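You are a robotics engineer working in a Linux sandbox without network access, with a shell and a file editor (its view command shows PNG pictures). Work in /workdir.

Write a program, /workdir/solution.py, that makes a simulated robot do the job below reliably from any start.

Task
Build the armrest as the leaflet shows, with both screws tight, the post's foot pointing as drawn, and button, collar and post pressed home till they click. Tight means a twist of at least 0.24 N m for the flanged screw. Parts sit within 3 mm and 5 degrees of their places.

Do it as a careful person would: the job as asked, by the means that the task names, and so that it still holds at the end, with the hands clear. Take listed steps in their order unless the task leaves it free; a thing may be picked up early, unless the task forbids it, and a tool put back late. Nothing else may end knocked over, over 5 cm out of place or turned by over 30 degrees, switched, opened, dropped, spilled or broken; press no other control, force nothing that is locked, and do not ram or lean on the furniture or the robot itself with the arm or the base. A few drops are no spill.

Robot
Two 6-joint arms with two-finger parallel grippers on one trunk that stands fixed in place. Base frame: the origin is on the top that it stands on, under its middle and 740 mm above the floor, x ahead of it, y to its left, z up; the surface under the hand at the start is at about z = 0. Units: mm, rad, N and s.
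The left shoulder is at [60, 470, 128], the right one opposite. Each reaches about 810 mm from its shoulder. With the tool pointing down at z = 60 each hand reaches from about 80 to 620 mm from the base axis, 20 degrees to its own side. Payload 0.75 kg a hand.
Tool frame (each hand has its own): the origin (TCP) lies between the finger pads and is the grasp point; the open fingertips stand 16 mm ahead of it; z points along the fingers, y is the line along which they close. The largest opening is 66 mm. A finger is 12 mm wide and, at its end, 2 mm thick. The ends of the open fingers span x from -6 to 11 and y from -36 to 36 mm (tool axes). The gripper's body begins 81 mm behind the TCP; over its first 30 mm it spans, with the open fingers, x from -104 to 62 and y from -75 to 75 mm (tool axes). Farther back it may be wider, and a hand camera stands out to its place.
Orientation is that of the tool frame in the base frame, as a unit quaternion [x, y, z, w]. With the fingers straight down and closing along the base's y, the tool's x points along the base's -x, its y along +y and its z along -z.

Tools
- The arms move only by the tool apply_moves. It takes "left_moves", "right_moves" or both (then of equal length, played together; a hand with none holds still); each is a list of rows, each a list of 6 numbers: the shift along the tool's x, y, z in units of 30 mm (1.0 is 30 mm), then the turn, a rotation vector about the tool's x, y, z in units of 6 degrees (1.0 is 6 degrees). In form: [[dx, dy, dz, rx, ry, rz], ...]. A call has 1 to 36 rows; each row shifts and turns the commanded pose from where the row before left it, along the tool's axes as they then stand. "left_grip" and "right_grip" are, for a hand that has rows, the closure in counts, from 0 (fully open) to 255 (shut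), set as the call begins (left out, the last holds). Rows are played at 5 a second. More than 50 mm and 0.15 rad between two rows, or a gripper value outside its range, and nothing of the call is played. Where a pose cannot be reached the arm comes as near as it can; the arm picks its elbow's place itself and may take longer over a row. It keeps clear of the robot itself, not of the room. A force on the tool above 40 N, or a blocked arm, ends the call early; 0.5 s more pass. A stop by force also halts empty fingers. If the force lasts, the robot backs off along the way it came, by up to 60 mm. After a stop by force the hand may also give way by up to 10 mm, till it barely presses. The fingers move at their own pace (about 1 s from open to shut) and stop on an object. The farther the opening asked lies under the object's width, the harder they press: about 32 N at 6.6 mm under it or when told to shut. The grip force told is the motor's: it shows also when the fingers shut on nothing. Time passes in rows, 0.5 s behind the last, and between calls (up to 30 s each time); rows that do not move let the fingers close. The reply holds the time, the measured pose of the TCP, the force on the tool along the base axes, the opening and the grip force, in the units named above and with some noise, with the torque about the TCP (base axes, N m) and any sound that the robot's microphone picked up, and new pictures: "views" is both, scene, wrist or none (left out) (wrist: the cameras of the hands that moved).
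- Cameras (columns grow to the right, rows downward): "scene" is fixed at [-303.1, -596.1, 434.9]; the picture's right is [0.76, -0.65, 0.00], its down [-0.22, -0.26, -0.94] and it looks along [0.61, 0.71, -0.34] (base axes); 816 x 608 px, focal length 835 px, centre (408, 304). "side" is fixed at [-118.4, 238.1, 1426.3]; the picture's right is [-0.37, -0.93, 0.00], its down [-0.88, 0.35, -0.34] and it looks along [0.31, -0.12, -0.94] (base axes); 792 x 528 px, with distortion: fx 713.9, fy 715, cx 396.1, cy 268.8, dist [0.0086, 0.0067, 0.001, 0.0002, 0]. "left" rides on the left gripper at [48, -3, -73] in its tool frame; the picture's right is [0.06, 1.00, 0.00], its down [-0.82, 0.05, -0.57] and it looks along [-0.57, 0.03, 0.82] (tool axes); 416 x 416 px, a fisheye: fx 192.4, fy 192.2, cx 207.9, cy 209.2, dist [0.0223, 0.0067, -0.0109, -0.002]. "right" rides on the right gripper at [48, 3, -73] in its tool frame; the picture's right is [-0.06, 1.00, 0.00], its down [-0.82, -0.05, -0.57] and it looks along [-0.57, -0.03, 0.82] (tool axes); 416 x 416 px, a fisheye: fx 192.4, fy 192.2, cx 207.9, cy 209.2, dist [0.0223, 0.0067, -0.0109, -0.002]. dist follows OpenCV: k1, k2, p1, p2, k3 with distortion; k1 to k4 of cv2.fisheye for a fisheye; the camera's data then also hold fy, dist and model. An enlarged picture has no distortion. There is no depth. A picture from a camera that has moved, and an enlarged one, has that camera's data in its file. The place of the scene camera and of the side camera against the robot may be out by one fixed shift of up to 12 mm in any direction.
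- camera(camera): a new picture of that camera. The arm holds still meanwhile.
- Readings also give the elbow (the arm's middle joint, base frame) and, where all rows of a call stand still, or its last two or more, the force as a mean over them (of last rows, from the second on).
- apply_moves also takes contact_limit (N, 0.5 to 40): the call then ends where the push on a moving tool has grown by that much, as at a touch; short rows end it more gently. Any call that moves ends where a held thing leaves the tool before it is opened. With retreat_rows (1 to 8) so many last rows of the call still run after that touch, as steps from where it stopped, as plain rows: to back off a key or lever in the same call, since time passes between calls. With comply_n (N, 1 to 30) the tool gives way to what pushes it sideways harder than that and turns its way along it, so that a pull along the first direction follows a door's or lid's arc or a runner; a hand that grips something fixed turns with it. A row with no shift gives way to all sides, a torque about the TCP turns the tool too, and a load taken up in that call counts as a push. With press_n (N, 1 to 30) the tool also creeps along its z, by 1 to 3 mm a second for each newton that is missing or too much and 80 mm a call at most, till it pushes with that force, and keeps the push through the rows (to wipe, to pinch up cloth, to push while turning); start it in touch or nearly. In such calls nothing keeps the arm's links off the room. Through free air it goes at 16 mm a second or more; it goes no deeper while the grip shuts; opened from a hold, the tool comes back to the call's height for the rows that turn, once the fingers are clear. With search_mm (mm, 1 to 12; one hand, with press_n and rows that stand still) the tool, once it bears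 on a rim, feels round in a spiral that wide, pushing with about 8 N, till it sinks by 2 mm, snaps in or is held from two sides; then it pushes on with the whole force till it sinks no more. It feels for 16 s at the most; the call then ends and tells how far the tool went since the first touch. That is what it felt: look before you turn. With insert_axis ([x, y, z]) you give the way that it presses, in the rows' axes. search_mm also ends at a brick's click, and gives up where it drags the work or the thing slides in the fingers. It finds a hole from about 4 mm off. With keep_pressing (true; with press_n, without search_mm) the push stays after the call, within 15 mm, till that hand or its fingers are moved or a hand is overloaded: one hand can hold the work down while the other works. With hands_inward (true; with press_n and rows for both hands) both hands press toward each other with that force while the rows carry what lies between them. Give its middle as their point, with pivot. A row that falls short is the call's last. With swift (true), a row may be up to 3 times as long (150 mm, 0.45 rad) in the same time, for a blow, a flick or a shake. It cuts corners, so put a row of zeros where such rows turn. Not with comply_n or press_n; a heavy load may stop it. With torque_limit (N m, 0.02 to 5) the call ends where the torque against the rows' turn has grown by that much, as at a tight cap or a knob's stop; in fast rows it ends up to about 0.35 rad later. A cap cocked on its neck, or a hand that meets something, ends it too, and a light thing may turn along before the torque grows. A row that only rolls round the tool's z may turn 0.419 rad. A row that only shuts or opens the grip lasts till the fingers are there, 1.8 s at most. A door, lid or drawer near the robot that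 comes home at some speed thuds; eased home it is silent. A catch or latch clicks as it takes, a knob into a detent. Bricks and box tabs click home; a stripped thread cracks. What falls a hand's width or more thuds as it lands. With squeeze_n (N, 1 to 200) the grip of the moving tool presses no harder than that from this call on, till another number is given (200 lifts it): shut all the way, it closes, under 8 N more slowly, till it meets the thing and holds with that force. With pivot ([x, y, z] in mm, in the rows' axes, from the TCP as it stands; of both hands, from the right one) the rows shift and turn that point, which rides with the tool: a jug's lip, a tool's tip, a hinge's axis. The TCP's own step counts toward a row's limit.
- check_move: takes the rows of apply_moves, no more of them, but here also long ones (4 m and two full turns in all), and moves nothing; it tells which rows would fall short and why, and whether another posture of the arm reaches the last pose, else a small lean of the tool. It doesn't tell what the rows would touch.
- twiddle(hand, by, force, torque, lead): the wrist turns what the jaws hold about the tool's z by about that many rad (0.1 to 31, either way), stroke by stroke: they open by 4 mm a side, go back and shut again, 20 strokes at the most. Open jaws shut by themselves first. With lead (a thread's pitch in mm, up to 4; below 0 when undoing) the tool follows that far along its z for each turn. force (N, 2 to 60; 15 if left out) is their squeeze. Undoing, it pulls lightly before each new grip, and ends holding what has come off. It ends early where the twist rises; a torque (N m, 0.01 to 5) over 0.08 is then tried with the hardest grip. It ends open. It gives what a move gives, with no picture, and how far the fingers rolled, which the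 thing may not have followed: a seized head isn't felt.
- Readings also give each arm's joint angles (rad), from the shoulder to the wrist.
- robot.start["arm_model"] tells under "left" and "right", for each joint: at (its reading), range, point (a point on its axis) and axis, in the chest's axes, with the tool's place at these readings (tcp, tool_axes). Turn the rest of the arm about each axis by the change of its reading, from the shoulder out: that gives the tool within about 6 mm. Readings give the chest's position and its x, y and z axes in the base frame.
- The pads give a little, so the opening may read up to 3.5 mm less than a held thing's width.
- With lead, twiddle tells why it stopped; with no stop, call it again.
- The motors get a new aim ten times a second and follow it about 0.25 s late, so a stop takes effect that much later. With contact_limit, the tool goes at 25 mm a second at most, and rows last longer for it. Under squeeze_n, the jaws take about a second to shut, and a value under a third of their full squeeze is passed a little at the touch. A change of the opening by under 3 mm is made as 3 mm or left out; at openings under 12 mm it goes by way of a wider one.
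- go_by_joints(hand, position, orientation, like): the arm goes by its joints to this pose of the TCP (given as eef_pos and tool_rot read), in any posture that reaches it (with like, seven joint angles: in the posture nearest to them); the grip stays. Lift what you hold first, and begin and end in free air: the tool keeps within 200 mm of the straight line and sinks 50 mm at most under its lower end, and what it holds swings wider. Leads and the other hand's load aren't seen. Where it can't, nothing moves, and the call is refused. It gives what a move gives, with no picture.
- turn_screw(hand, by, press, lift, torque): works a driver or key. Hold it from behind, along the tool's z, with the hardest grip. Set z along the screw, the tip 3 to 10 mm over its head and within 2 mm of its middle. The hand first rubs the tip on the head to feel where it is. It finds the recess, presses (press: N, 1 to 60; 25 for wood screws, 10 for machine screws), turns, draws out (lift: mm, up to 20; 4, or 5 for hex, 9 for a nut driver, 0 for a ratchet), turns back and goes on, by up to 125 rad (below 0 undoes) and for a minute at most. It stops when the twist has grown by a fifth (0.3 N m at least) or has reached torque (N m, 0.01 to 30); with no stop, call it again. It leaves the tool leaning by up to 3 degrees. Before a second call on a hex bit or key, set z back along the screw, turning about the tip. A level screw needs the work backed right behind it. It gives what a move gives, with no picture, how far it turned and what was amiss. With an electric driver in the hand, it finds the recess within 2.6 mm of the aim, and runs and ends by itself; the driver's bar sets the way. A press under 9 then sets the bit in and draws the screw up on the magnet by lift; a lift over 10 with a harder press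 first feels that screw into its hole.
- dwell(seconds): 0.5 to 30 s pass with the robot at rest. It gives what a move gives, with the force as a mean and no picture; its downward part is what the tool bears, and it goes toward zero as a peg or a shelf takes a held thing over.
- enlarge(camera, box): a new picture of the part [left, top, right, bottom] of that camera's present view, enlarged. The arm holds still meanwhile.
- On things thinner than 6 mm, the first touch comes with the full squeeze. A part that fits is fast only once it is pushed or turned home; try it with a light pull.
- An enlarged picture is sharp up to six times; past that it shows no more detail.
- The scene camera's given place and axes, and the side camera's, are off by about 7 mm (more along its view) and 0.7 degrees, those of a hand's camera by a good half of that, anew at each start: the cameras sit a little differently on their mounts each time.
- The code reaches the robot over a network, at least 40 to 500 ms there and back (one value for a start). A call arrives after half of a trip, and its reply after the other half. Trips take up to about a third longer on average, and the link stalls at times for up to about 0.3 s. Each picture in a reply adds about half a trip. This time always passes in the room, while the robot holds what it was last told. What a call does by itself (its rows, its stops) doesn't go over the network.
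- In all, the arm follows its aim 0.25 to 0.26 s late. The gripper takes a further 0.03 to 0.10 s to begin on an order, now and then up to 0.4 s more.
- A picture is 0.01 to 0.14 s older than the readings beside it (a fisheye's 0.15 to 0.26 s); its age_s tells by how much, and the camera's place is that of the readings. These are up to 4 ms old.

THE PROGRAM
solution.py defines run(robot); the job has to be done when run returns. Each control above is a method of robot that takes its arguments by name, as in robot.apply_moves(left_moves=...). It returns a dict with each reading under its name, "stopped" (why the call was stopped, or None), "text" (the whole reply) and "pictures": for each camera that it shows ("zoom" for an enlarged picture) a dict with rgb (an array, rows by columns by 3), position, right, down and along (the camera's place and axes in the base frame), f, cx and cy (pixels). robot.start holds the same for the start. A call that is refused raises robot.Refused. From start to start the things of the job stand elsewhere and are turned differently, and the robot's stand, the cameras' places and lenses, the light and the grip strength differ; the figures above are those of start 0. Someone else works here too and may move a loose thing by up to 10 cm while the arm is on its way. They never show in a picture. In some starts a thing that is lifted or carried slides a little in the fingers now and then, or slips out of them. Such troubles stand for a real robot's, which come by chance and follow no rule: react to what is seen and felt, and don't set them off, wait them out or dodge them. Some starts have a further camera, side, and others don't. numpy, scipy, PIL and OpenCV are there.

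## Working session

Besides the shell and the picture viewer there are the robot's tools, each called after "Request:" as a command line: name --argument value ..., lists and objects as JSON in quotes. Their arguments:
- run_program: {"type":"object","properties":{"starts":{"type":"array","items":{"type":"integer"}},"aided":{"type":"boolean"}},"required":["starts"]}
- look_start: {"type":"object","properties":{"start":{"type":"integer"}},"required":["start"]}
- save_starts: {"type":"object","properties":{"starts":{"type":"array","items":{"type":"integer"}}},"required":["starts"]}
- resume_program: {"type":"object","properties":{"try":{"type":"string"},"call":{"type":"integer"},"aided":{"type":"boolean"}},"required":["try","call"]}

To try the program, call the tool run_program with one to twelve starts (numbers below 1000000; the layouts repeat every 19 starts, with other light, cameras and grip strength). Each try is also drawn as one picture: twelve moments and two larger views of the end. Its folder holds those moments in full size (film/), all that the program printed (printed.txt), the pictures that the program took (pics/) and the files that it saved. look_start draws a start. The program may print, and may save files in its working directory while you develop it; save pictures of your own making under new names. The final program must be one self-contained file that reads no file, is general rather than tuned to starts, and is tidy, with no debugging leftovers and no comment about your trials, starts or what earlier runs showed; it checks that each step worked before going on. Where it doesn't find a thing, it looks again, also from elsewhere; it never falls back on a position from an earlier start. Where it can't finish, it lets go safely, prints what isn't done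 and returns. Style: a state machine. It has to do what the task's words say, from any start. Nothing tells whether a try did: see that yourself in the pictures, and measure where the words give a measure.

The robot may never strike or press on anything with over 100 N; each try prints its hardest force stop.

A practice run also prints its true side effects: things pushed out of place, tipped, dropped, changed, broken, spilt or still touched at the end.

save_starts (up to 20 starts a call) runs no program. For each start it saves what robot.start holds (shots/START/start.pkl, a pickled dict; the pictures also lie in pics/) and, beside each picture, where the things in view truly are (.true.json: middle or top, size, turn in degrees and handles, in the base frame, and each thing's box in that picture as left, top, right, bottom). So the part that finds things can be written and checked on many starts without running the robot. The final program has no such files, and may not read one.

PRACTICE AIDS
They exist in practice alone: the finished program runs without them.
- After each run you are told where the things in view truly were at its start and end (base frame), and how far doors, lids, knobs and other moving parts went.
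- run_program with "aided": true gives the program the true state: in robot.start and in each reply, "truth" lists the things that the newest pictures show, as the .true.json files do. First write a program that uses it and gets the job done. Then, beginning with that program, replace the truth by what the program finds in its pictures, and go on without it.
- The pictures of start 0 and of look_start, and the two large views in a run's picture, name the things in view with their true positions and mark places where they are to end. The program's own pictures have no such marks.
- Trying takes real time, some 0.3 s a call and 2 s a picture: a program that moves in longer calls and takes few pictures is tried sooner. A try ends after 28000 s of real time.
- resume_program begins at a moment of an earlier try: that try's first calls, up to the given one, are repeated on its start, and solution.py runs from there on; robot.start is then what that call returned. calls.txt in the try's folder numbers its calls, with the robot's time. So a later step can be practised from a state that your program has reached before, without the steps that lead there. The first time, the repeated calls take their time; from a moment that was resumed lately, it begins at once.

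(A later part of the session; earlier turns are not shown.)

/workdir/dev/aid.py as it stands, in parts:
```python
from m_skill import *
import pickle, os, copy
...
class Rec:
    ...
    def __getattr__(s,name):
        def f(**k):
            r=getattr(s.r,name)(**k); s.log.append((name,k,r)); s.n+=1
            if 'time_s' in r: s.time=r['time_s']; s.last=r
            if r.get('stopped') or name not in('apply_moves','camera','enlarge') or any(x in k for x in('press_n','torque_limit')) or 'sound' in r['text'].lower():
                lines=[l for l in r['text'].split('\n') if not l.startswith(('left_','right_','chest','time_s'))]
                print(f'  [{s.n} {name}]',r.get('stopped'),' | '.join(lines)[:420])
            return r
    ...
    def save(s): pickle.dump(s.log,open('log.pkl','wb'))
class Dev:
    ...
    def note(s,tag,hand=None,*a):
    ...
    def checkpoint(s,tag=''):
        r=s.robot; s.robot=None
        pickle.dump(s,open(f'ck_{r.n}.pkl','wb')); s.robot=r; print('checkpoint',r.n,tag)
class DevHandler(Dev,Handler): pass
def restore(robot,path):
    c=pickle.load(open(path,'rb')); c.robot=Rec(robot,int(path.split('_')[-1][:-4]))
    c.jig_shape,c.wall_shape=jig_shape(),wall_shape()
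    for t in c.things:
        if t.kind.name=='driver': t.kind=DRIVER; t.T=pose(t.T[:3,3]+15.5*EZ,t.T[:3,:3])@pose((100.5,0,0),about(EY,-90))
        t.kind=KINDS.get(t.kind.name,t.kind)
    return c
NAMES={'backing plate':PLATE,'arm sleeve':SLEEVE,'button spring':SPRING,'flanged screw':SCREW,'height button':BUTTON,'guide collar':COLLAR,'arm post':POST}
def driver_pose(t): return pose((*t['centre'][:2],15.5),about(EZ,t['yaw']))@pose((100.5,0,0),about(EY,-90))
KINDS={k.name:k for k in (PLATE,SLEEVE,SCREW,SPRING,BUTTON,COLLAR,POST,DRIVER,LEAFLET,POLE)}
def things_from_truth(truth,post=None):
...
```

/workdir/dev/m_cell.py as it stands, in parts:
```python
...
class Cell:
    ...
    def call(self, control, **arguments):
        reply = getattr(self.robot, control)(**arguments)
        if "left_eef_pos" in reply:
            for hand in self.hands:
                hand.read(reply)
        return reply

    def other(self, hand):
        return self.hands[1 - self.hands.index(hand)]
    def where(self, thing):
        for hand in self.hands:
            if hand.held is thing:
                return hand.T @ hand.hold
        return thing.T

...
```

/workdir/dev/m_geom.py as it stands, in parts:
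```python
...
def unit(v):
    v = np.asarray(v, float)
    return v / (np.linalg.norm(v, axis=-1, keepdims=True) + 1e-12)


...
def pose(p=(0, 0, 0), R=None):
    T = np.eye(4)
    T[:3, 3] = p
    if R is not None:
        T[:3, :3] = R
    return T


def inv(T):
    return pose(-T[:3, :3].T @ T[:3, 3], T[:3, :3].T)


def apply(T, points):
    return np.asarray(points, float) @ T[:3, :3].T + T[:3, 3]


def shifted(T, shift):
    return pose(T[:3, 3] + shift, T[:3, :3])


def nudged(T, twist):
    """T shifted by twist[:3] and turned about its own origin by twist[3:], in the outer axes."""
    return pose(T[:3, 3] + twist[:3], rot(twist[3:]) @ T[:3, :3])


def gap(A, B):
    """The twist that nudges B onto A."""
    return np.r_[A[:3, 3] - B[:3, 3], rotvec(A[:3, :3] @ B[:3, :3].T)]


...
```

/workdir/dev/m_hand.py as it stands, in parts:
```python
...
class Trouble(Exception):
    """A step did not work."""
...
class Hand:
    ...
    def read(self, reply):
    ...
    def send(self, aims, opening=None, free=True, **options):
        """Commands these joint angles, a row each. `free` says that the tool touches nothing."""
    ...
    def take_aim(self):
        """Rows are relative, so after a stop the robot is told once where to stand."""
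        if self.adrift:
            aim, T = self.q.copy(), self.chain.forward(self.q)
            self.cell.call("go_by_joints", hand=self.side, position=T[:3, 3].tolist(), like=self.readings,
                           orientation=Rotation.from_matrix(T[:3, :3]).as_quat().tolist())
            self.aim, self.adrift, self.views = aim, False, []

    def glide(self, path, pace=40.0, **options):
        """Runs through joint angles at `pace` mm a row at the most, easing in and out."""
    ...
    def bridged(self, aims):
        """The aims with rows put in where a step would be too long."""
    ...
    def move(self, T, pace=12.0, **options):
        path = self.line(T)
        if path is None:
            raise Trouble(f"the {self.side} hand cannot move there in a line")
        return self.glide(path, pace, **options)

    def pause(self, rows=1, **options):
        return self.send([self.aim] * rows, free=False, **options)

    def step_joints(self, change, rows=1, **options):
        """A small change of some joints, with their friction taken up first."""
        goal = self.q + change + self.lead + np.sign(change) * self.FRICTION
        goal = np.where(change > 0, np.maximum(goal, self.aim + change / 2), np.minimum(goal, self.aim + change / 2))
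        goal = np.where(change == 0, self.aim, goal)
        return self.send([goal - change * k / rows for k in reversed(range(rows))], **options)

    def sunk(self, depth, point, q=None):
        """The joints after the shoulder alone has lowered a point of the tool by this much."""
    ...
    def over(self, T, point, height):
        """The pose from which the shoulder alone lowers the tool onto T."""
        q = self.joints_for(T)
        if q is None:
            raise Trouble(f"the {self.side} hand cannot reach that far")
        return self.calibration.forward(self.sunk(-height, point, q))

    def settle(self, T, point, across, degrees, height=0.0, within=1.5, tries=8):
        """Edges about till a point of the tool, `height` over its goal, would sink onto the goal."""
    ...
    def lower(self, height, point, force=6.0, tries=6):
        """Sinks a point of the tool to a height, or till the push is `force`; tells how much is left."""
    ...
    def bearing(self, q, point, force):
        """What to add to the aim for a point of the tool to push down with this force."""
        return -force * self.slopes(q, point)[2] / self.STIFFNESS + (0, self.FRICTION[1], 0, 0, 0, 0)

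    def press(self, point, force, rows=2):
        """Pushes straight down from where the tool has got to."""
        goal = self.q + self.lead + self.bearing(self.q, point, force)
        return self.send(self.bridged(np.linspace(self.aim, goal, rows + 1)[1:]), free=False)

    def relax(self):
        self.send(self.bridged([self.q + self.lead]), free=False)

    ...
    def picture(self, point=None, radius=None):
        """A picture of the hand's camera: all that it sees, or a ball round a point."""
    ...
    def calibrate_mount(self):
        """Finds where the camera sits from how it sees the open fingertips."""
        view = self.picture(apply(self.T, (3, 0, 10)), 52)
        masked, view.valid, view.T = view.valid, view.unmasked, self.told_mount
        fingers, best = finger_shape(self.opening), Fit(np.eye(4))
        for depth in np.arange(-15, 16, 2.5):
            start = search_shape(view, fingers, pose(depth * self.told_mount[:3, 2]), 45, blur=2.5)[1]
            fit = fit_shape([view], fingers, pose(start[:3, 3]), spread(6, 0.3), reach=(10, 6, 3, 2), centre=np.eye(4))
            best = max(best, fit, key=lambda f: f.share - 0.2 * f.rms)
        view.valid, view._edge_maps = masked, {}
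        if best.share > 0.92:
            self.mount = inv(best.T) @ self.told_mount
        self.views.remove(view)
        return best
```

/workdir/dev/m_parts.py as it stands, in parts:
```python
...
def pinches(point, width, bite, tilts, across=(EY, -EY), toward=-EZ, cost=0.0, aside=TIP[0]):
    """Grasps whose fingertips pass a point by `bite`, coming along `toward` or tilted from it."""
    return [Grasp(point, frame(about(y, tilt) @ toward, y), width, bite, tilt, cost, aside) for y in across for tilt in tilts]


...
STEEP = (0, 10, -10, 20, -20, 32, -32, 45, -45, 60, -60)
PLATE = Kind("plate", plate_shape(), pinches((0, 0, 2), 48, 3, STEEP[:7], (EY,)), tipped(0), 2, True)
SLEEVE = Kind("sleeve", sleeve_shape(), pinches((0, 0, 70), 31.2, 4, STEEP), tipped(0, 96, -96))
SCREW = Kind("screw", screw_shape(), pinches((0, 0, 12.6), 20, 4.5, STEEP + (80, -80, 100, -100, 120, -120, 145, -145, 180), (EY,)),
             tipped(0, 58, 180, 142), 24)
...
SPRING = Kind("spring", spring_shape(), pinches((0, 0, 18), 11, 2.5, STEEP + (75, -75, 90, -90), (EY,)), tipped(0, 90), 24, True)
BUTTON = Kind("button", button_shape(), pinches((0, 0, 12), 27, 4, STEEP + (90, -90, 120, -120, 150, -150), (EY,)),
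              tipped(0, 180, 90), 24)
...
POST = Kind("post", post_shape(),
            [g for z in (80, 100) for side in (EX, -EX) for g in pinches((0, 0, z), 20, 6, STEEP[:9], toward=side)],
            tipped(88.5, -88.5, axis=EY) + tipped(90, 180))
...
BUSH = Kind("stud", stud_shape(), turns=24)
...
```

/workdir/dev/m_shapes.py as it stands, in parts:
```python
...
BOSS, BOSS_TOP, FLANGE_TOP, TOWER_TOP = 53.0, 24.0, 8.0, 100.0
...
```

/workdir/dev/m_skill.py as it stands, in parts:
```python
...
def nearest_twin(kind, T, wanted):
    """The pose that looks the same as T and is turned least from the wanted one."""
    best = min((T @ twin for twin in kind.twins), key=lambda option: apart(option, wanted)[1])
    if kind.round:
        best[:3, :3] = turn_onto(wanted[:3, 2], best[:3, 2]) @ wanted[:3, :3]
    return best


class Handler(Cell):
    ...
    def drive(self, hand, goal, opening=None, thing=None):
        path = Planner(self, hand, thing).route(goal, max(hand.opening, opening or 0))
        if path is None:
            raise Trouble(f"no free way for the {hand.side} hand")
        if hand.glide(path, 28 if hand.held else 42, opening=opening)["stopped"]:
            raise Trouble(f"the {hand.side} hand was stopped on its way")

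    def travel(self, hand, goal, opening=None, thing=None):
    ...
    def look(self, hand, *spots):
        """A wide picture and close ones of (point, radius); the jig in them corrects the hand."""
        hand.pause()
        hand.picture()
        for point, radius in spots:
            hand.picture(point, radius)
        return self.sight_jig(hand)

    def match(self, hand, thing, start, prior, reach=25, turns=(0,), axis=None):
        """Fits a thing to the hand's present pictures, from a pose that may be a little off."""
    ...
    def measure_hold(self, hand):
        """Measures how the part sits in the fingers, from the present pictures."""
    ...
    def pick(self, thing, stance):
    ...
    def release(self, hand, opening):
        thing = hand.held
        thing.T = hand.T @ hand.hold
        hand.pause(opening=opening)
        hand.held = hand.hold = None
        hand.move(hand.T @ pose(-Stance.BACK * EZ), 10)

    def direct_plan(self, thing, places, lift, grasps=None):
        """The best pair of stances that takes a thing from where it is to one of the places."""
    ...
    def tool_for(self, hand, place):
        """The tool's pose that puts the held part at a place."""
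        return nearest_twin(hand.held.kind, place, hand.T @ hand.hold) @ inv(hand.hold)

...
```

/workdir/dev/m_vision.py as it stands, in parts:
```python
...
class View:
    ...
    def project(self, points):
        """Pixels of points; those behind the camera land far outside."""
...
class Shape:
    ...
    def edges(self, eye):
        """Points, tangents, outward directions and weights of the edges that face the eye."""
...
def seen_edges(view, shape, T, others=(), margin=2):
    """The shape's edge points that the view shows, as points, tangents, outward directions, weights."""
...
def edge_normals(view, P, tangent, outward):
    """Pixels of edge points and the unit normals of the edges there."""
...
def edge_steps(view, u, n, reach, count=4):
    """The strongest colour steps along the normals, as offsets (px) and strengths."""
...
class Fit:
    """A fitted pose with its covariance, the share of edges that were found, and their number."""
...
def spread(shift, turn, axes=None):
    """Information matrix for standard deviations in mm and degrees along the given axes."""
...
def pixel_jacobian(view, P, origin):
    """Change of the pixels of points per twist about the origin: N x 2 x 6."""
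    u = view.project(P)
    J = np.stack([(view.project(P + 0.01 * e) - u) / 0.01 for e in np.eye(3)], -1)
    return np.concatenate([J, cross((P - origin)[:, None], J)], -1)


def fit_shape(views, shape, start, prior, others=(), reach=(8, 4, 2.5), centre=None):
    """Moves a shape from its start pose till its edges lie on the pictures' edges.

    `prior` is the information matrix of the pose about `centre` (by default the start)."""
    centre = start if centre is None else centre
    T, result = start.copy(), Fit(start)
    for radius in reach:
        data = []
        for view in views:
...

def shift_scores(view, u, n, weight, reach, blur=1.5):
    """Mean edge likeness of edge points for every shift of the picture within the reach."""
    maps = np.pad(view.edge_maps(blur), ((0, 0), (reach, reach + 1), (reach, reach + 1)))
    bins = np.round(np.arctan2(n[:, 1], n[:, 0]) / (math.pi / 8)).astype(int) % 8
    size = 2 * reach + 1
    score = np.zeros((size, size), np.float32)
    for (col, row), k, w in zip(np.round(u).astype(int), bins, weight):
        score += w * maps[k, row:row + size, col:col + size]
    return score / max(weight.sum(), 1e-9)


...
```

```bash
cd /workdir; cat > dev/m_work.py <<'E'
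from m_skill import *


# ---------------------------------------------------------------------------
# Fitting: setting a held part into its place, pressing it home, turning screws
# ---------------------------------------------------------------------------
class Seat:
    """Where a part goes, in the frame of the thing that takes it.

    Its underside meets that thing at height `mouth`, with `play` to spare all round."""

    def __init__(self, base, T, mouth, play, focus):
        self.base, self.local, self.mouth, self.play, self.focus = base, T, mouth, play, focus

    @property
    def T(self):
        return self.base.T @ self.local

    def at(self, height):
        """The part's pose with its underside at this height over the mouth."""
        return self.T @ pose((0, 0, self.mouth + height - self.local[2, 3]))

    @property
    def depth(self):
        return self.mouth - self.local[2, 3]


class Fitter(Handler):
    def refit(self, hand, thing, slack=1.5):
        """Measures a fitted part in the hand's present pictures."""
        fit = self.match(hand, thing, thing.T, spread((slack, slack, 0.1), (0.05, 0.05, slack / 3)), 12)
        self.note("refit", hand, thing, fit)
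        if fit.share > 0.45:
            thing.T = fit.T
        return fit

    def study(self, hand, seat, jig):
        """Sees the held part and its seat in one picture."""
        spot = ((seat.at(0)[:3, 3] + apply(hand.T @ hand.hold, hand.held.kind.middle)) / 2, seat.focus)
        if jig:
            self.look(hand, (seat.at(0)[:3, 3], 120), spot)
        else:
            hand.pause()
            hand.picture(*spot)
        self.refit(hand, seat.base)
        if self.measure_hold(hand).share < 0.35:
            raise Trouble(f"the {hand.held.kind.name} does not sit in the fingers as it should")

    def enter(self, hand, seat, depth):
        """Lines the held part up and lowers it by `depth` into the mouth of its seat."""
        self.study(hand, seat, jig=True)
        for attempt in range(6):
            T, point = self.tool_for(hand, seat.at(0)), hand.hold[:3, 3]
            if attempt == 0:
                hand.move(hand.over(T, point, 6), 6)
            hand.settle(T, point, seat.play, 1.5, height=5, within=2)
            if attempt == 0:
                self.study(hand, seat, jig=False)
                T, point = self.tool_for(hand, seat.at(0)), hand.hold[:3, 3]
                error = hand.settle(T, point, seat.play, 1.5, height=5, within=2.5)
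                self.note("settled", hand, error)
            left = hand.lower(seat.at(-depth)[2, 3], point)
            self.note("lowered", hand, left, hand.force, gap(hand.T @ hand.hold, nearest_twin(hand.held.kind, seat.at(0), hand.T @ hand.hold)) * vec(1, 1, 1, 57, 57, 57))
            if left < depth - 3:
                return
            self.study(hand, seat, jig=False)
            self.feel_depth(hand, seat.at(-0.4)[2, 3])
            hand.step_joints(hand.sunk(-4, point) - hand.q, free=False)
        raise Trouble(f"the {hand.held.kind.name} does not go in")

    def feel_depth(self, hand, height):
        """A touch tells how far along the camera's line of sight the held part is."""
        place = hand.T @ hand.hold
        sight = unit(place[:3, 3] - (hand.T @ hand.mount)[:3, 3])
        hand.hold = inv(hand.T) @ shifted(place, sight * np.clip(height - place[2, 3], -3, 3) / min(sight[2], -0.5))

    def slide(self, hand, seat, short=0.0):
        """Takes the held part straight down till it is `short` of its seat or meets resistance."""
        start = hand.T
        left = (start @ hand.hold)[2, 3] - seat.T[2, 3] - short
        for travel in np.linspace(0, left, math.ceil(max(left, 0) / 12) + 1)[1:]:
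            hand.move(shifted(start, -travel * EZ), 4, free=False)
            self.note("slid", hand, (hand.T @ hand.hold)[2, 3], hand.force)
            if hand.force[2] > 12:
                break
E
python - <<'E'
s=open('/workdir/dev/aid.py').read()
s=s.replace("from m_skill import *","from m_work import *").replace("class DevHandler(Dev,Handler)","class DevHandler(Dev,Fitter)")
s=s.replace("(PLATE,SLEEVE,SCREW,","(BUSH,PLATE,SLEEVE,SCREW,")
s=s.replace("""        t.kind=KINDS.get(t.kind.name,t.kind)
""","""        t.kind=KINDS.get(t.kind.name,t.kind)
    for h in c.hands:
        if not hasattr(h,'adrift'): h.adrift=True
        if not hasattr(h,'readings'): h.readings=list(robot.start[h.side+'_joint angles']) if h.side+'_joint angles' in robot.start else None
""")
s=s.replace("or 'sound' in r['text'].lower():","or any(w in r['text'].lower() for w in('sound','click','heard','microph','thud','crack')):")
s=s.replace("('left_','right_','chest','time_s')","('left_','right_','chest','time_s','left j','right j')")
open('/workdir/dev/aid.py','w').write(s)
s=open('/workdir/dev/m_skill.py').read()
s=s.replace('''        if hand.glide(path, 28 if hand.held else 42, opening=opening)["stopped"]:
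            raise Trouble(f"the {hand.side} hand was stopped on its way")
''','''        hand.take_aim()
        hand.glide(path, 28 if hand.held else 42, opening=opening)
''')
open('/workdir/dev/m_skill.py','w').write(s)
s=open('/workdir/dev/m_parts.py').read()
s=s.replace('''            [g for z in (80, 100) for side in (EX, -EX) for g in pinches((0, 0, z), 20, 6, STEEP[:9], toward=side)],''',
'''            [g for s in (1, -1) for g in pinches((0, 0, 122), 20, 8, (-17, -8, -28), (s * EY,), toward=-s * EX)],''')
open('/workdir/dev/m_parts.py','w').write(s)
E
cat > solution.py <<'E'
import sys; sys.path.insert(0,'/workdir/dev')
from aid import *
def run(robot):
    c=restore(robot,'/workdir/runs/008_start0/ck_97.pkl'); b=c.robot
    get=lambda k:[t for t in c.things if t.kind is k]
    def truth(n): print('   truth',[(t['name'],t['centre'],t['yaw'],t['tilt'],t['foot_top_z']) for t in b.log[-1][2].get('truth',[]) if t['name'] in n])
    try:
        for h in c.hands: h.pause()
        sl=get(SLEEVE)[0]
        for kind,seat,depth in ((SPRING,Seat(sl,pose((BOSS,0,8)),BOSS_TOP,.8,30),6),(BUTTON,Seat(sl,pose((BOSS,0,12)),BOSS_TOP+10,.8,34),6)):
            th=get(kind)[0]
            take,leave=c.direct_plan(th,[seat.at(-depth-3)@t for t in kind.twins],40); h=take.hand
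            print('plan',h.side,take.grasp.tilt,take.cost,leave.cost,take.opening,leave.opening)
            c.pick(th,take); c.travel(h,leave.lifted); c.checkpoint('lifted')
            c.enter(h,seat,depth); truth(('button spring','height button')); c.checkpoint('entered')
            if kind is BUTTON:
                point=h.hold[:3,3]
                for F in (2,4,7,10,14,18,22,26):
                    h.press(point,F); print(b.n,F,(h.T@h.hold)[:3,3],h.force,h.opening); truth(('height button',))
                c.study(h,seat,False); h.relax()
            c.release(h,leave.opening); c.look(h,(th.middle,30)); f=c.match(h,th,th.T,spread((2,2,6),(3,3,1)),40); c.note('check',h,th,f); th.T=f.T
            truth(('button spring','height button')); c.checkpoint(kind.name)
    finally: b.save()
E
```

```text
(no output)
```

Request:
resume_program --try "008_start0" --call 97 --aided true

```text
start 0: the program ran to its end; ended at 222 s after 82 calls; force stops 0; side effects: none; picture: runs/030_start0/film.png
truly, at the start (base frame, mm): backing plate middle [335.0, 240.0, 24.0], turned 0.0 degrees; arm sleeve middle [313.0, 434.0, 50.0], turned 164.0 degrees; button spring middle [269.0, 114.0, 13.0], turned -168.0 degrees; flanged screw middle [470.0, 62.0, 9.0], turned 33.0 degrees; flanged screw middle [369.0, -191.0, 9.0], turned -156.0 degrees; height button middle [323.0, -183.0, 11.0], turned -7.0 degrees; guide collar middle [120.0, -142.0, 9.0], turned 159.0 degrees; arm post middle [483.0, -111.0, 24.0], turned 1.0 degrees; arm pad middle [345.0, 35.0, 31.0], turned -90.0 degrees; cross screwdriver middle [435.0, -284.0, 15.0], turned -24.0 degrees; leaflet middle [629.0, 75.0, 133.0], turned -90.0 degrees
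truly, at the end (base frame, mm): backing plate middle [344.0, 33.0, 40.0], turned -90.0 degrees; arm sleeve middle [343.0, 33.0, 92.0], turned -90.0 degrees; button spring middle [343.0, -20.0, 64.0], turned -91.0 degrees; flanged screw middle [470.0, 62.0, 9.0], turned 33.0 degrees; flanged screw middle [369.0, -191.0, 9.0], turned -156.0 degrees; height button middle [343.0, -20.0, 70.0], turned 111.0 degrees; guide collar middle [120.0, -142.0, 9.0], turned 159.0 degrees; arm post middle [483.0, -111.0, 24.0], turned 1.0 degrees; arm pad middle [344.0, 34.0, 31.0], turned -90.0 degrees; cross screwdriver middle [435.0, -284.0, 15.0], turned -24.0 degrees; leaflet middle [629.0, 75.0, 133.0], turned -90.0 degrees; insulating tape middle [635.0, 515.0, 10.0], turned -90.0 degrees
d [-0.22  0.18  0.06 -0.07  0.17  0.03] p [ 322.78 -182.82    0.06] #15
142 182s at grasp r [ 0.43  0.34  0.3   0.01 -0.    0.  ]
144 184s closed r 25.8 31.7 27
checkpoint 146 lifted
150 191s refit r sleeve share 0.84 n 396 rms 0.47 moved [-0.22 -0.4  -0.14  0.01 -0.03 -0.01] p [344.37  34.45  42.07] #16
150 191s hold r button share 0.94 n 116 rms 0.33 moved [-0.06  0.04  1.18  0.05  0.16 -0.  ] p [345.   -18.98 108.58] #17
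158 200s refit r sleeve share 0.79 n 80 rms 0.28 moved [-0.22  0.81 -0.05  0.01 -0.03 -0.02] p [344.15  35.26  42.02] #18
158 200s hold r button share 0.97 n 119 rms 0.32 moved [-0.02 -0.04  0.07 -0.02  0.05  0.  ] p [344.97 -18.14  80.44] #19
160 203s settled r 0.81
163 206s lowered r 0.17 [-3.  -4.5  0.3] [ 0.04  0.72 -5.83  0.12  0.18 -0.  ]
   truth [('button spring', [345.0, -19.0, 64.0], -91.0, 0, [51.0, 77.0]), ('height button', [345.0, -17.0, 81.0], 112.0, 0, [70.0, 92.0])]
checkpoint 163 entered
164 2 [344.37 -16.99  70.1 ] [-1.5 -1.5  0.4] 25.5
   truth [('height button', [345.0, -17.0, 81.0], 112.0, 0, [70.0, 92.0])]
165 4 [343.54 -18.05  68.15] [2.8 2.3 2.3] 25.5
   truth [('height button', [344.0, -18.0, 79.0], 112.0, 0, [68.0, 90.0])]
166 7 [343.63 -18.88  66.45] [4.1 4.6 4.7] 25.5
   truth [('height button', [344.0, -19.0, 77.0], 112.0, 0, [66.0, 88.0])]
167 10 [342.94 -19.76  64.57] [2.9 4.7 3.7] 25.5
   truth [('height button', [343.0, -20.0, 75.0], 111.0, 1, [64.0, 86.0])]
168 14 [342.85 -20.29  62.41] [3.6 7.3 4.4] 25.5
   truth [('height button', [343.0, -20.0, 73.0], 111.0, 0, [62.0, 84.0])]
169 18 [342.98 -20.34  59.98] [ 7.1  9.6 11.1] 25.5
   truth [('height button', [343.0, -20.0, 71.0], 111.0, 0, [59.0, 82.0])]
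  [170 apply_moves] None heard: snap
170 22 [343.12 -19.88  59.35] [ 7.2 11.6 13.4] 25.5
   truth [('height button', [343.0, -20.0, 70.0], 111.0, 0, [59.0, 81.0])]
171 26 [343.14 -19.97  59.4 ] [ 3.5  7.2 13.6] 25.5
   truth [('height button', [343.0, -20.0, 70.0], 111.0, 0, [59.0, 81.0])]
173 216s refit r sleeve share 0.93 n 108 rms 0.37 moved [-0.94 -1.24  0.08 -0.03 -0.1  -0.18] p [343.21  34.02  42.1 ] #20
173 216s hold r button share 0.97 n 119 rms 0.34 moved [0.01 0.21 0.13 0.72 0.09 0.  ] p [343.15 -19.76  59.53] #21
179 221s check r button share 0.89 n 204 rms 0.30 moved [ 0.16 -0.43 -0.17 -0.53  0.22 -0.  ] p [343.25 -20.    59.3 ] #22
   truth [('button spring', [343.0, -20.0, 64.0], -91.0, 0, [51.0, 77.0]), ('height button', [343.0, -20.0, 70.0], 111.0, 0, [59.0, 81.0])]
checkpoint 179 button
```

```bash
cd /workdir; head -26 runs/030_start0/printed.txt | cut -c1-200; cd runs/030_start0; python - <<'E'
from PIL import Image
import glob
fs=sorted(glob.glob('n0*.png')); print(fs)
M=Image.new('RGB',(416*3,416*3))
for k,f in enumerate([fs[i] for i in (0,2,3,4,5,6,8,10,-1)]):
    im=Image.open(f); M.paste(im.crop((im.width-416,0,im.width,416)),(k%3*416,k//3*416))
M.save('/workdir/tmp/a.png')
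E
```

```text
plan right 20 1.8018967061306643 1.3692912580637286 25 19
  [100 go_by_joints] None 
  [102 go_by_joints] None 
106 130s inspect r spring share 0.98 n 41 rms 0.41 moved [-0.22  0.03 -1.15  0.46  0.61  0.03] p [268.78 114.03  -1.15] #9
113 139s at grasp r [ 0.22 -0.54 -0.49  0.01 -0.    0.  ]
115 141s closed r 9.5 31.5 11
checkpoint 118 lifted
122 156s refit r sleeve share 0.84 n 425 rms 0.46 moved [-0.17  0.    0.12 -0.02  0.1  -0.07] p [344.83  35.    42.12] #10
122 156s hold r spring share 0.89 n 33 rms 0.48 moved [-0.56 -0.56 -4.43  0.54  1.06  0.02] p [346.97 -19.39 102.59] #11
126 161s refit r sleeve share 0.74 n 107 rms 0.47 moved [-0.24 -0.15  0.08 -0.07 -0.01  0.29] p [344.59  34.85  42.2 ] #12
126 161s hold r spring share 0.86 n 24 rms 0.41 moved [0.06 0.67 0.53 1.65 0.97 0.05] p [345.19 -17.17  71.1 ] #13
129 165s settled r 0.73
130 166s lowered r 0.0 [-2.  -2.9  2.5] [-1.46 -1.64 -6.   -0.7   0.35  0.  ]
   truth [('button spring', [343.0, -19.0, 79.0], -91.0, 3, [66.0, 92.0]), ('height button', [323.0, -183.0, 11.0], -7.0, 0, [0.0, 22.0])]
checkpoint 130 entered
135 170s check r spring share 0.95 n 40 rms 0.37 moved [ 0.63  0.75 -8.66  0.13  1.62 -0.  ] p [344.   -19.01  51.63] #14
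   truth [('button spring', [345.0, -19.0, 64.0], -91.0, 0, [51.0, 77.0]), ('height button', [323.0, -183.0, 11.0], -7.0, 0, [0.0, 22.0])]
checkpoint 135 spring
plan right -10 0.16000000002047574 0.15710242099096164 41 35
139 177s inspect r button share 0.92 n 202 rms 0.22 moved [-0.22  0.18  0.06 -0.07  0.17  0.03] p [ 322.78 -182.82    0.06] #15
142 182s at grasp r [ 0.43  0.34  0.3   0.01 -0.    0.  ]
144 184s closed r 25.8 31.7 27
checkpoint 146 lifted
150 191s refit r sleeve share 0.84 n 396 rms 0.47 moved [-0.22 -0.4  -0.14  0.01 -0.03 -0.01] p [344.37  34.45  42.07] #16
150 191s hold r button share 0.94 n 116 rms 0.33 moved [-0.06  0.04  1.18  0.05  0.16 -0.  ] p [345.   -18.98 108.58] #17
158 200s refit r sleeve share 0.79 n 80 rms 0.28 moved [-0.22  0.81 -0.05  0.01 -0.03 -0.02] p [344.15  35.26  42.02] #18
['n009_inspect.png', 'n010_refit.png', 'n011_hold.png', 'n012_refit.png', 'n013_hold.png', 'n014_check.png', 'n015_inspect.png', 'n016_refit.png', 'n017_hold.png', 'n018_refit.png', 'n019_hold.png', 'n020_refit.png', 'n021_hold.png', 'n022_check.png']
```

View /workdir/tmp/a.png

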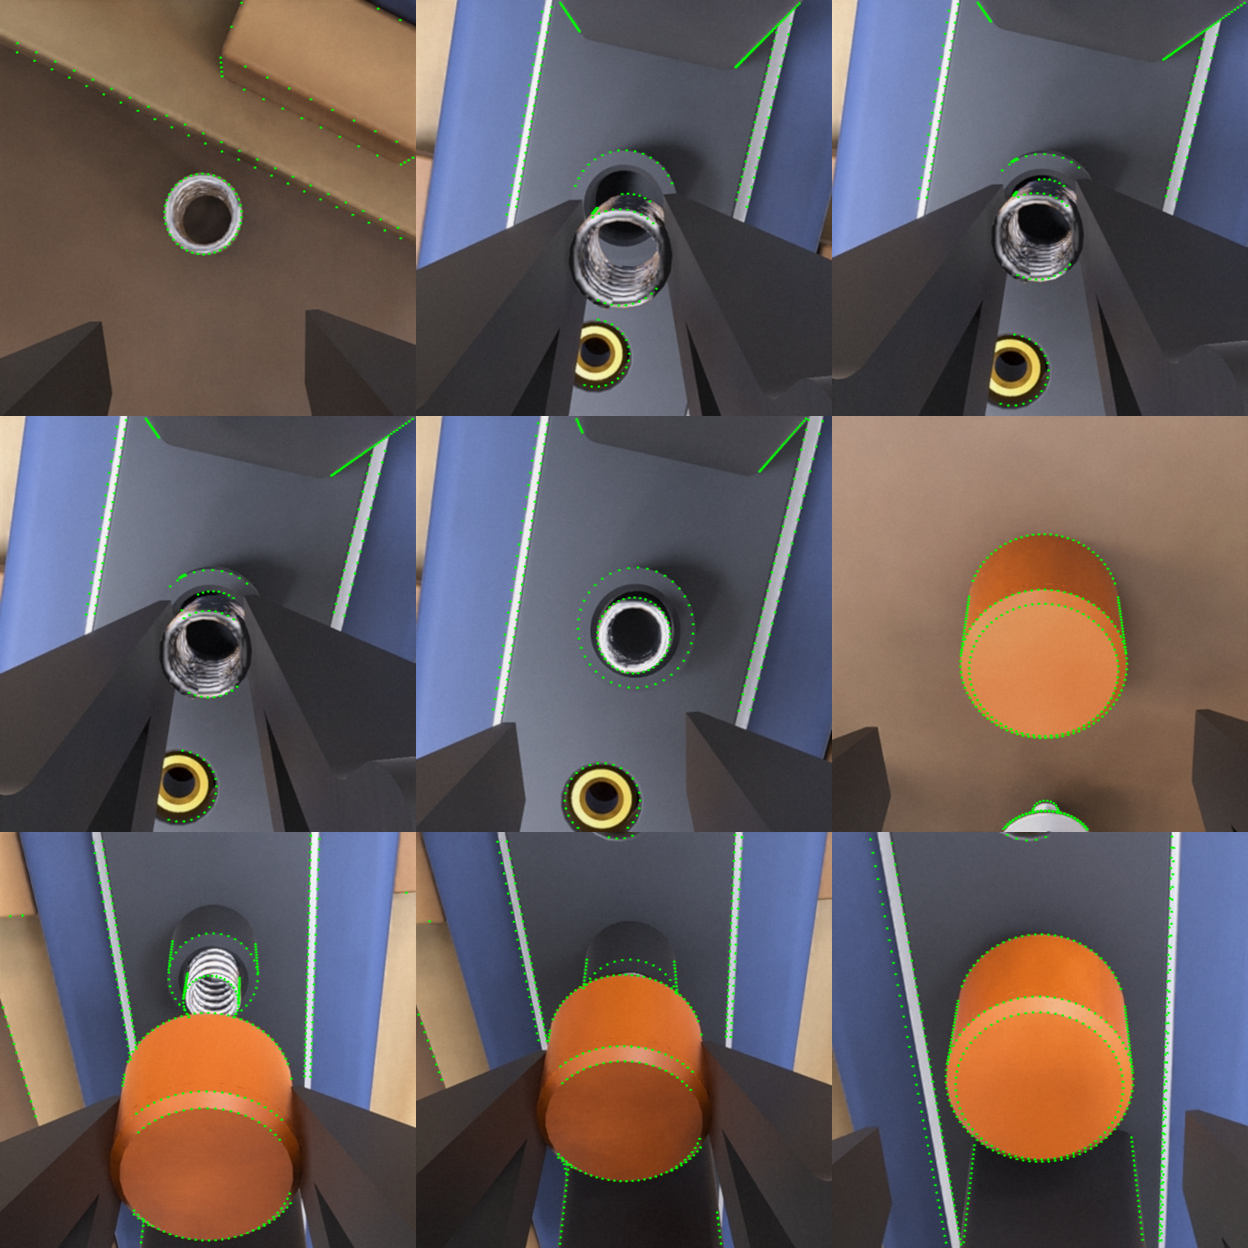

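```bash
cd /workdir
python - <<'E'
s=open('dev/m_vision.py').read()
old=s[s.index("def fit_shape"):s.index("def shift_scores")]
new='''def fit_shape(views, shape, start, prior, others=(), reach=(8, 4, 2.5), centre=None, swell=0.2):
    """Moves a shape from its start pose till its edges lie on the pictures' edges.

    `prior` is the information matrix of the pose about `centre` (by default the start). All edges
    together may lie about `swell` mm farther out or in, so that a size alone tells little of a distance."""
    centre = start if centre is None else centre
    T, result, grown = start.copy(), Fit(start), 0.0
    for radius in reach:
        data = []
        for view in views:
            P, tangent, outward, weight = seen_edges(view, shape, T, others)
            if len(P):
                u, n = edge_normals(view, apply(T, P), tangent @ T[:3, :3].T, outward @ T[:3, :3].T)
                data.append((view, P, u, n, weight) + edge_steps(view, u, n, radius))
        if not data:
            return Fit(start)
        for scale in np.geomspace(radius, max(0.35 * radius, 1.1), 4):
            H, g = np.pad(prior, (0, 1)), np.r_[prior @ gap(centre, T), -grown / swell ** 2]
            H[6, 6] = swell ** -2
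            residuals, weights = [], []
            for view, P, u, n, weight, offset, strength in data:
                W = apply(T, P)
                J = np.einsum("ni,nij->nj", n, pixel_jacobian(view, W, T[:3, 3]))
                J = np.c_[J, np.linalg.norm(J[:, :3], axis=1)]
                r = offset - (((view.project(W) - u) * n).sum(1) + grown * J[:, 6])[:, None]
                trust = strength / (strength + 8)
                best = np.argmax(trust * np.exp(-0.5 * (r / scale) ** 2) - 1e-9 * np.abs(r), 1)[:, None]
                r, trust = np.take_along_axis(r, best, 1)[:, 0], np.take_along_axis(trust, best, 1)[:, 0]
                w = weight * trust * np.clip(1 - (r / (1.5 * scale)) ** 2, 0, 1) ** 2
                w = w * min(1.0, 120 / len(P)) / (0.45 * scale) ** 2
                H += (J.T * w) @ J
                g += (J.T * w) @ np.where(w > 0, r, 0)
                residuals.append(r)
                weights.append(weight)
            step = np.linalg.solve(H, g)
            T, grown = nudged(T, step[:6]), np.clip(grown + step[6], -2 * swell, 2 * swell)
        r, w = np.concatenate(residuals), np.concatenate(weights)
        good = np.abs(r) < 1.2
        result = Fit(T, np.linalg.inv(H)[:6, :6], (w * good).sum() / w.sum(), int(good.sum()),
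                     float(np.sqrt(np.mean(r[good] ** 2))) if good.any() else 9.0)
    return result


'''
s=s.replace(old,new); open('dev/m_vision.py','w').write(s)
s=open('dev/m_hand.py').read()
old=s[s.index("    def press(self"):s.index("    def relax")]
new='''    def press(self, q, point, force):
        """Pushes straight down from these joint angles."""
        goal = q + self.lead + self.bearing(q, point, force)
        return self.send(self.bridged([(self.aim + goal) / 2, goal]), free=False)

'''
s=s.replace(old,new)
s=s.replace("reach=(10, 6, 3, 2), centre=np.eye(4))","reach=(10, 6, 3, 2), centre=np.eye(4), swell=0.01)")
open('dev/m_hand.py','w').write(s)
s=open('dev/m_cell.py').read()
s=s.replace('''            for hand in self.hands:
                hand.read(reply)
''','''            for hand in self.hands:
                hand.read(reply)
        if "heard" in reply:
            self.heard.append(str(reply["heard"]))
''')
open('dev/m_cell.py','w').write(s)
E
cat > solution.py <<'E'
import sys; sys.path.insert(0,'/workdir/dev')
from aid import *
def run(robot):
    c=restore(robot,'/workdir/runs/030_start0/ck_179.pkl'); b=c.robot
    get=lambda k:[t for t in c.things if t.kind is k]
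    def truth(n): print('   truth',[(t['name'],t['centre'],t['yaw'],t['tilt'],t['foot_top_z']) for t in b.log[-1][2].get('truth',[]) if t['name'] in n])
    try:
        sl=get(SLEEVE)[0]; N=('guide collar','arm post','arm sleeve')
        for kind,seat,depth in ((COLLAR,Seat(sl,pose((0,0,92)),TOWER_TOP,.7,55),4),(POST,Seat(get(COLLAR)[0],pose((0,0,-85)),17,1.2,55),8)):
            th=get(kind)[0]
            if kind is POST: seat.base.T=nearest_twin(COLLAR,seat.base.T,sl.T); print(seat.T[:3,1])
            take,leave=c.direct_plan(th,[seat.at(-depth)@t for t in kind.twins],35); h=take.hand
            print('plan',h.side,take.grasp.tilt,take.grasp.width,take.cost,leave.cost,take.opening,leave.opening)
            c.pick(th,take); c.travel(h,leave.lifted); c.checkpoint('lifted')
            c.enter(h,seat,depth); truth(N); c.checkpoint('entered'); c.heard=[]
            c.slide(h,seat); point=h.hold[:3,3]; q=h.q.copy(); truth(N)
            for F in (4,8,12,16,20,24,28):
                if c.heard: break
                h.press(q,point,F); print(b.n,F,(h.T@h.hold)[:3,3],h.force,h.opening); truth(N)
            h.relax(); c.checkpoint('pressed')
            c.release(h,leave.opening); c.look(h,(th.middle,th.kind.radius+10)); f=c.match(h,th,th.T,spread((2,2,6),(3,3,1)),40); c.note('check',h,th,f); th.T=f.T
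            truth(N); c.checkpoint(kind.name)
    finally: b.save()
E
```

```text
(no output)
```

Request:
resume_program --try "030_start0" --call 179 --aided true

```text
start 0: the program ran to its end; ended at 331 s after 86 calls; force stops 0; side effects: none; picture: runs/031_start0/film.png
truly, at the start (base frame, mm): backing plate middle [335.0, 240.0, 24.0], turned 0.0 degrees; arm sleeve middle [313.0, 434.0, 50.0], turned 164.0 degrees; button spring middle [269.0, 114.0, 13.0], turned -168.0 degrees; flanged screw middle [470.0, 62.0, 9.0], turned 33.0 degrees; flanged screw middle [369.0, -191.0, 9.0], turned -156.0 degrees; height button middle [323.0, -183.0, 11.0], turned -7.0 degrees; guide collar middle [120.0, -142.0, 9.0], turned 159.0 degrees; arm post middle [483.0, -111.0, 24.0], turned 1.0 degrees; arm pad middle [345.0, 35.0, 31.0], turned -90.0 degrees; cross screwdriver middle [435.0, -284.0, 15.0], turned -24.0 degrees; leaflet middle [629.0, 75.0, 133.0], turned -90.0 degrees
truly, at the end (base frame, mm): backing plate middle [344.0, 33.0, 40.0], turned -90.0 degrees; arm sleeve middle [343.0, 33.0, 92.0], turned -90.0 degrees; button spring middle [343.0, -21.0, 64.0], turned -91.0 degrees; flanged screw middle [470.0, 62.0, 9.0], turned 33.0 degrees; flanged screw middle [369.0, -191.0, 9.0], turned -156.0 degrees; height button middle [343.0, -20.0, 70.0], turned 90.0 degrees; guide collar middle [344.0, 33.0, 140.0], turned 90.0 degrees; arm post middle [380.0, 33.0, 129.0], turned -90.0 degrees; arm pad middle [344.0, 34.0, 31.0], turned -90.0 degrees; leaflet middle [629.0, 75.0, 133.0], turned -90.0 degrees; cross screwdriver middle [435.0, -284.0, 15.0], turned -24.0 degrees; insulating tape middle [635.0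, 515.0, 10.0], turned -90.0 degrees
0.9 -1.5]
249 312s slid r 83.11 [ 0.   2.4 -1.1]
250 314s slid r 72.12 [ 0.2  1.8 -0.8]
251 316s slid r 60.7 [-0.5  2.5 -0.7]
252 317s slid r 55.8 [0.3 0.4 4.2]
   truth [('arm sleeve', [344.0, 33.0, 92.0], -90.0, 0, [42.0, 142.0]), ('guide collar', [344.0, 33.0, 140.0], 90.0, 0, [131.0, 148.0]), ('arm post', [381.0, 33.0, 129.0], -90.0, 1, [51.0, 208.0])]
253 4 [344.7   34.71  55.98] [0.7 0.3 1.3] 19.8
   truth [('arm sleeve', [344.0, 33.0, 92.0], -90.0, 0, [42.0, 142.0]), ('guide collar', [344.0, 33.0, 140.0], 90.0, 0, [131.0, 149.0]), ('arm post', [381.0, 33.0, 129.0], -90.0, 1, [51.0, 208.0])]
254 8 [344.92  34.53  55.18] [0.2 1.1 5.3] 19.8
   truth [('arm sleeve', [344.0, 33.0, 92.0], -90.0, 0, [42.0, 142.0]), ('guide collar', [344.0, 33.0, 139.0], 90.0, 0, [131.0, 148.0]), ('arm post', [381.0, 33.0, 129.0], -90.0, 1, [51.0, 207.0])]
255 12 [344.99  34.48  54.81] [-1.8  1.2  8.3] 19.8
   truth [('arm sleeve', [344.0, 33.0, 91.0], -90.0, 0, [41.0, 141.0]), ('guide collar', [344.0, 33.0, 139.0], 90.0, 0, [131.0, 148.0]), ('arm post', [380.0, 33.0, 129.0], -90.0, 0, [51.0, 207.0])]
256 16 [344.95  33.39  55.16] [-0.4  4.5 12.2] 19.8
   truth [('arm sleeve', [344.0, 33.0, 92.0], -90.0, 0, [41.0, 142.0]), ('guide collar', [344.0, 33.0, 139.0], 90.0, 0, [131.0, 148.0]), ('arm post', [380.0, 32.0, 129.0], -90.0, 0, [51.0, 207.0])]
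257 20 [345.01  33.42  55.41] [ 1.4  4.6 14.4] 19.8
   truth [('arm sleeve', [344.0, 33.0, 92.0], -90.0, 0, [42.0, 142.0]), ('guide collar', [344.0, 33.0, 140.0], 90.0, 0, [131.0, 148.0]), ('arm post', [380.0, 32.0, 129.0], -91.0, 0, [52.0, 207.0])]
258 24 [345.17  33.18  55.6 ] [ 2.5  5.6 17.7] 19.8
   truth [('arm sleeve', [344.0, 33.0, 92.0], -90.0, 0, [42.0, 142.0]), ('guide collar', [344.0, 33.0, 140.0], 90.0, 0, [131.0, 148.0]), ('arm post', [380.0, 32.0, 129.0], -91.0, 0, [52.0, 207.0])]
  [259 apply_moves] None heard: snap
259 28 [345.12  33.04  54.52] [ 4.7 11.3 18.3] 19.8
   truth [('arm sleeve', [343.0, 33.0, 92.0], -90.0, 0, [42.0, 142.0]), ('guide collar', [344.0, 33.0, 140.0], 90.0, 0, [131.0, 148.0]), ('arm post', [380.0, 33.0, 129.0], -90.0, 0, [51.0, 206.0])]
checkpoint 260 pressed
265 330s check r post share 0.93 n 459 rms 0.31 moved [-1.84  0.09 -2.75  1.48  0.79  0.31] p [343.22  33.52  51.73] #34
   truth [('arm sleeve', [343.0, 33.0, 92.0], -90.0, 0, [42.0, 142.0]), ('guide collar', [344.0, 33.0, 140.0], 90.0, 0, [131.0, 148.0]), ('arm post', [380.0, 33.0, 129.0], -90.0, 0, [51.0, 206.0])]
checkpoint 265 post
```

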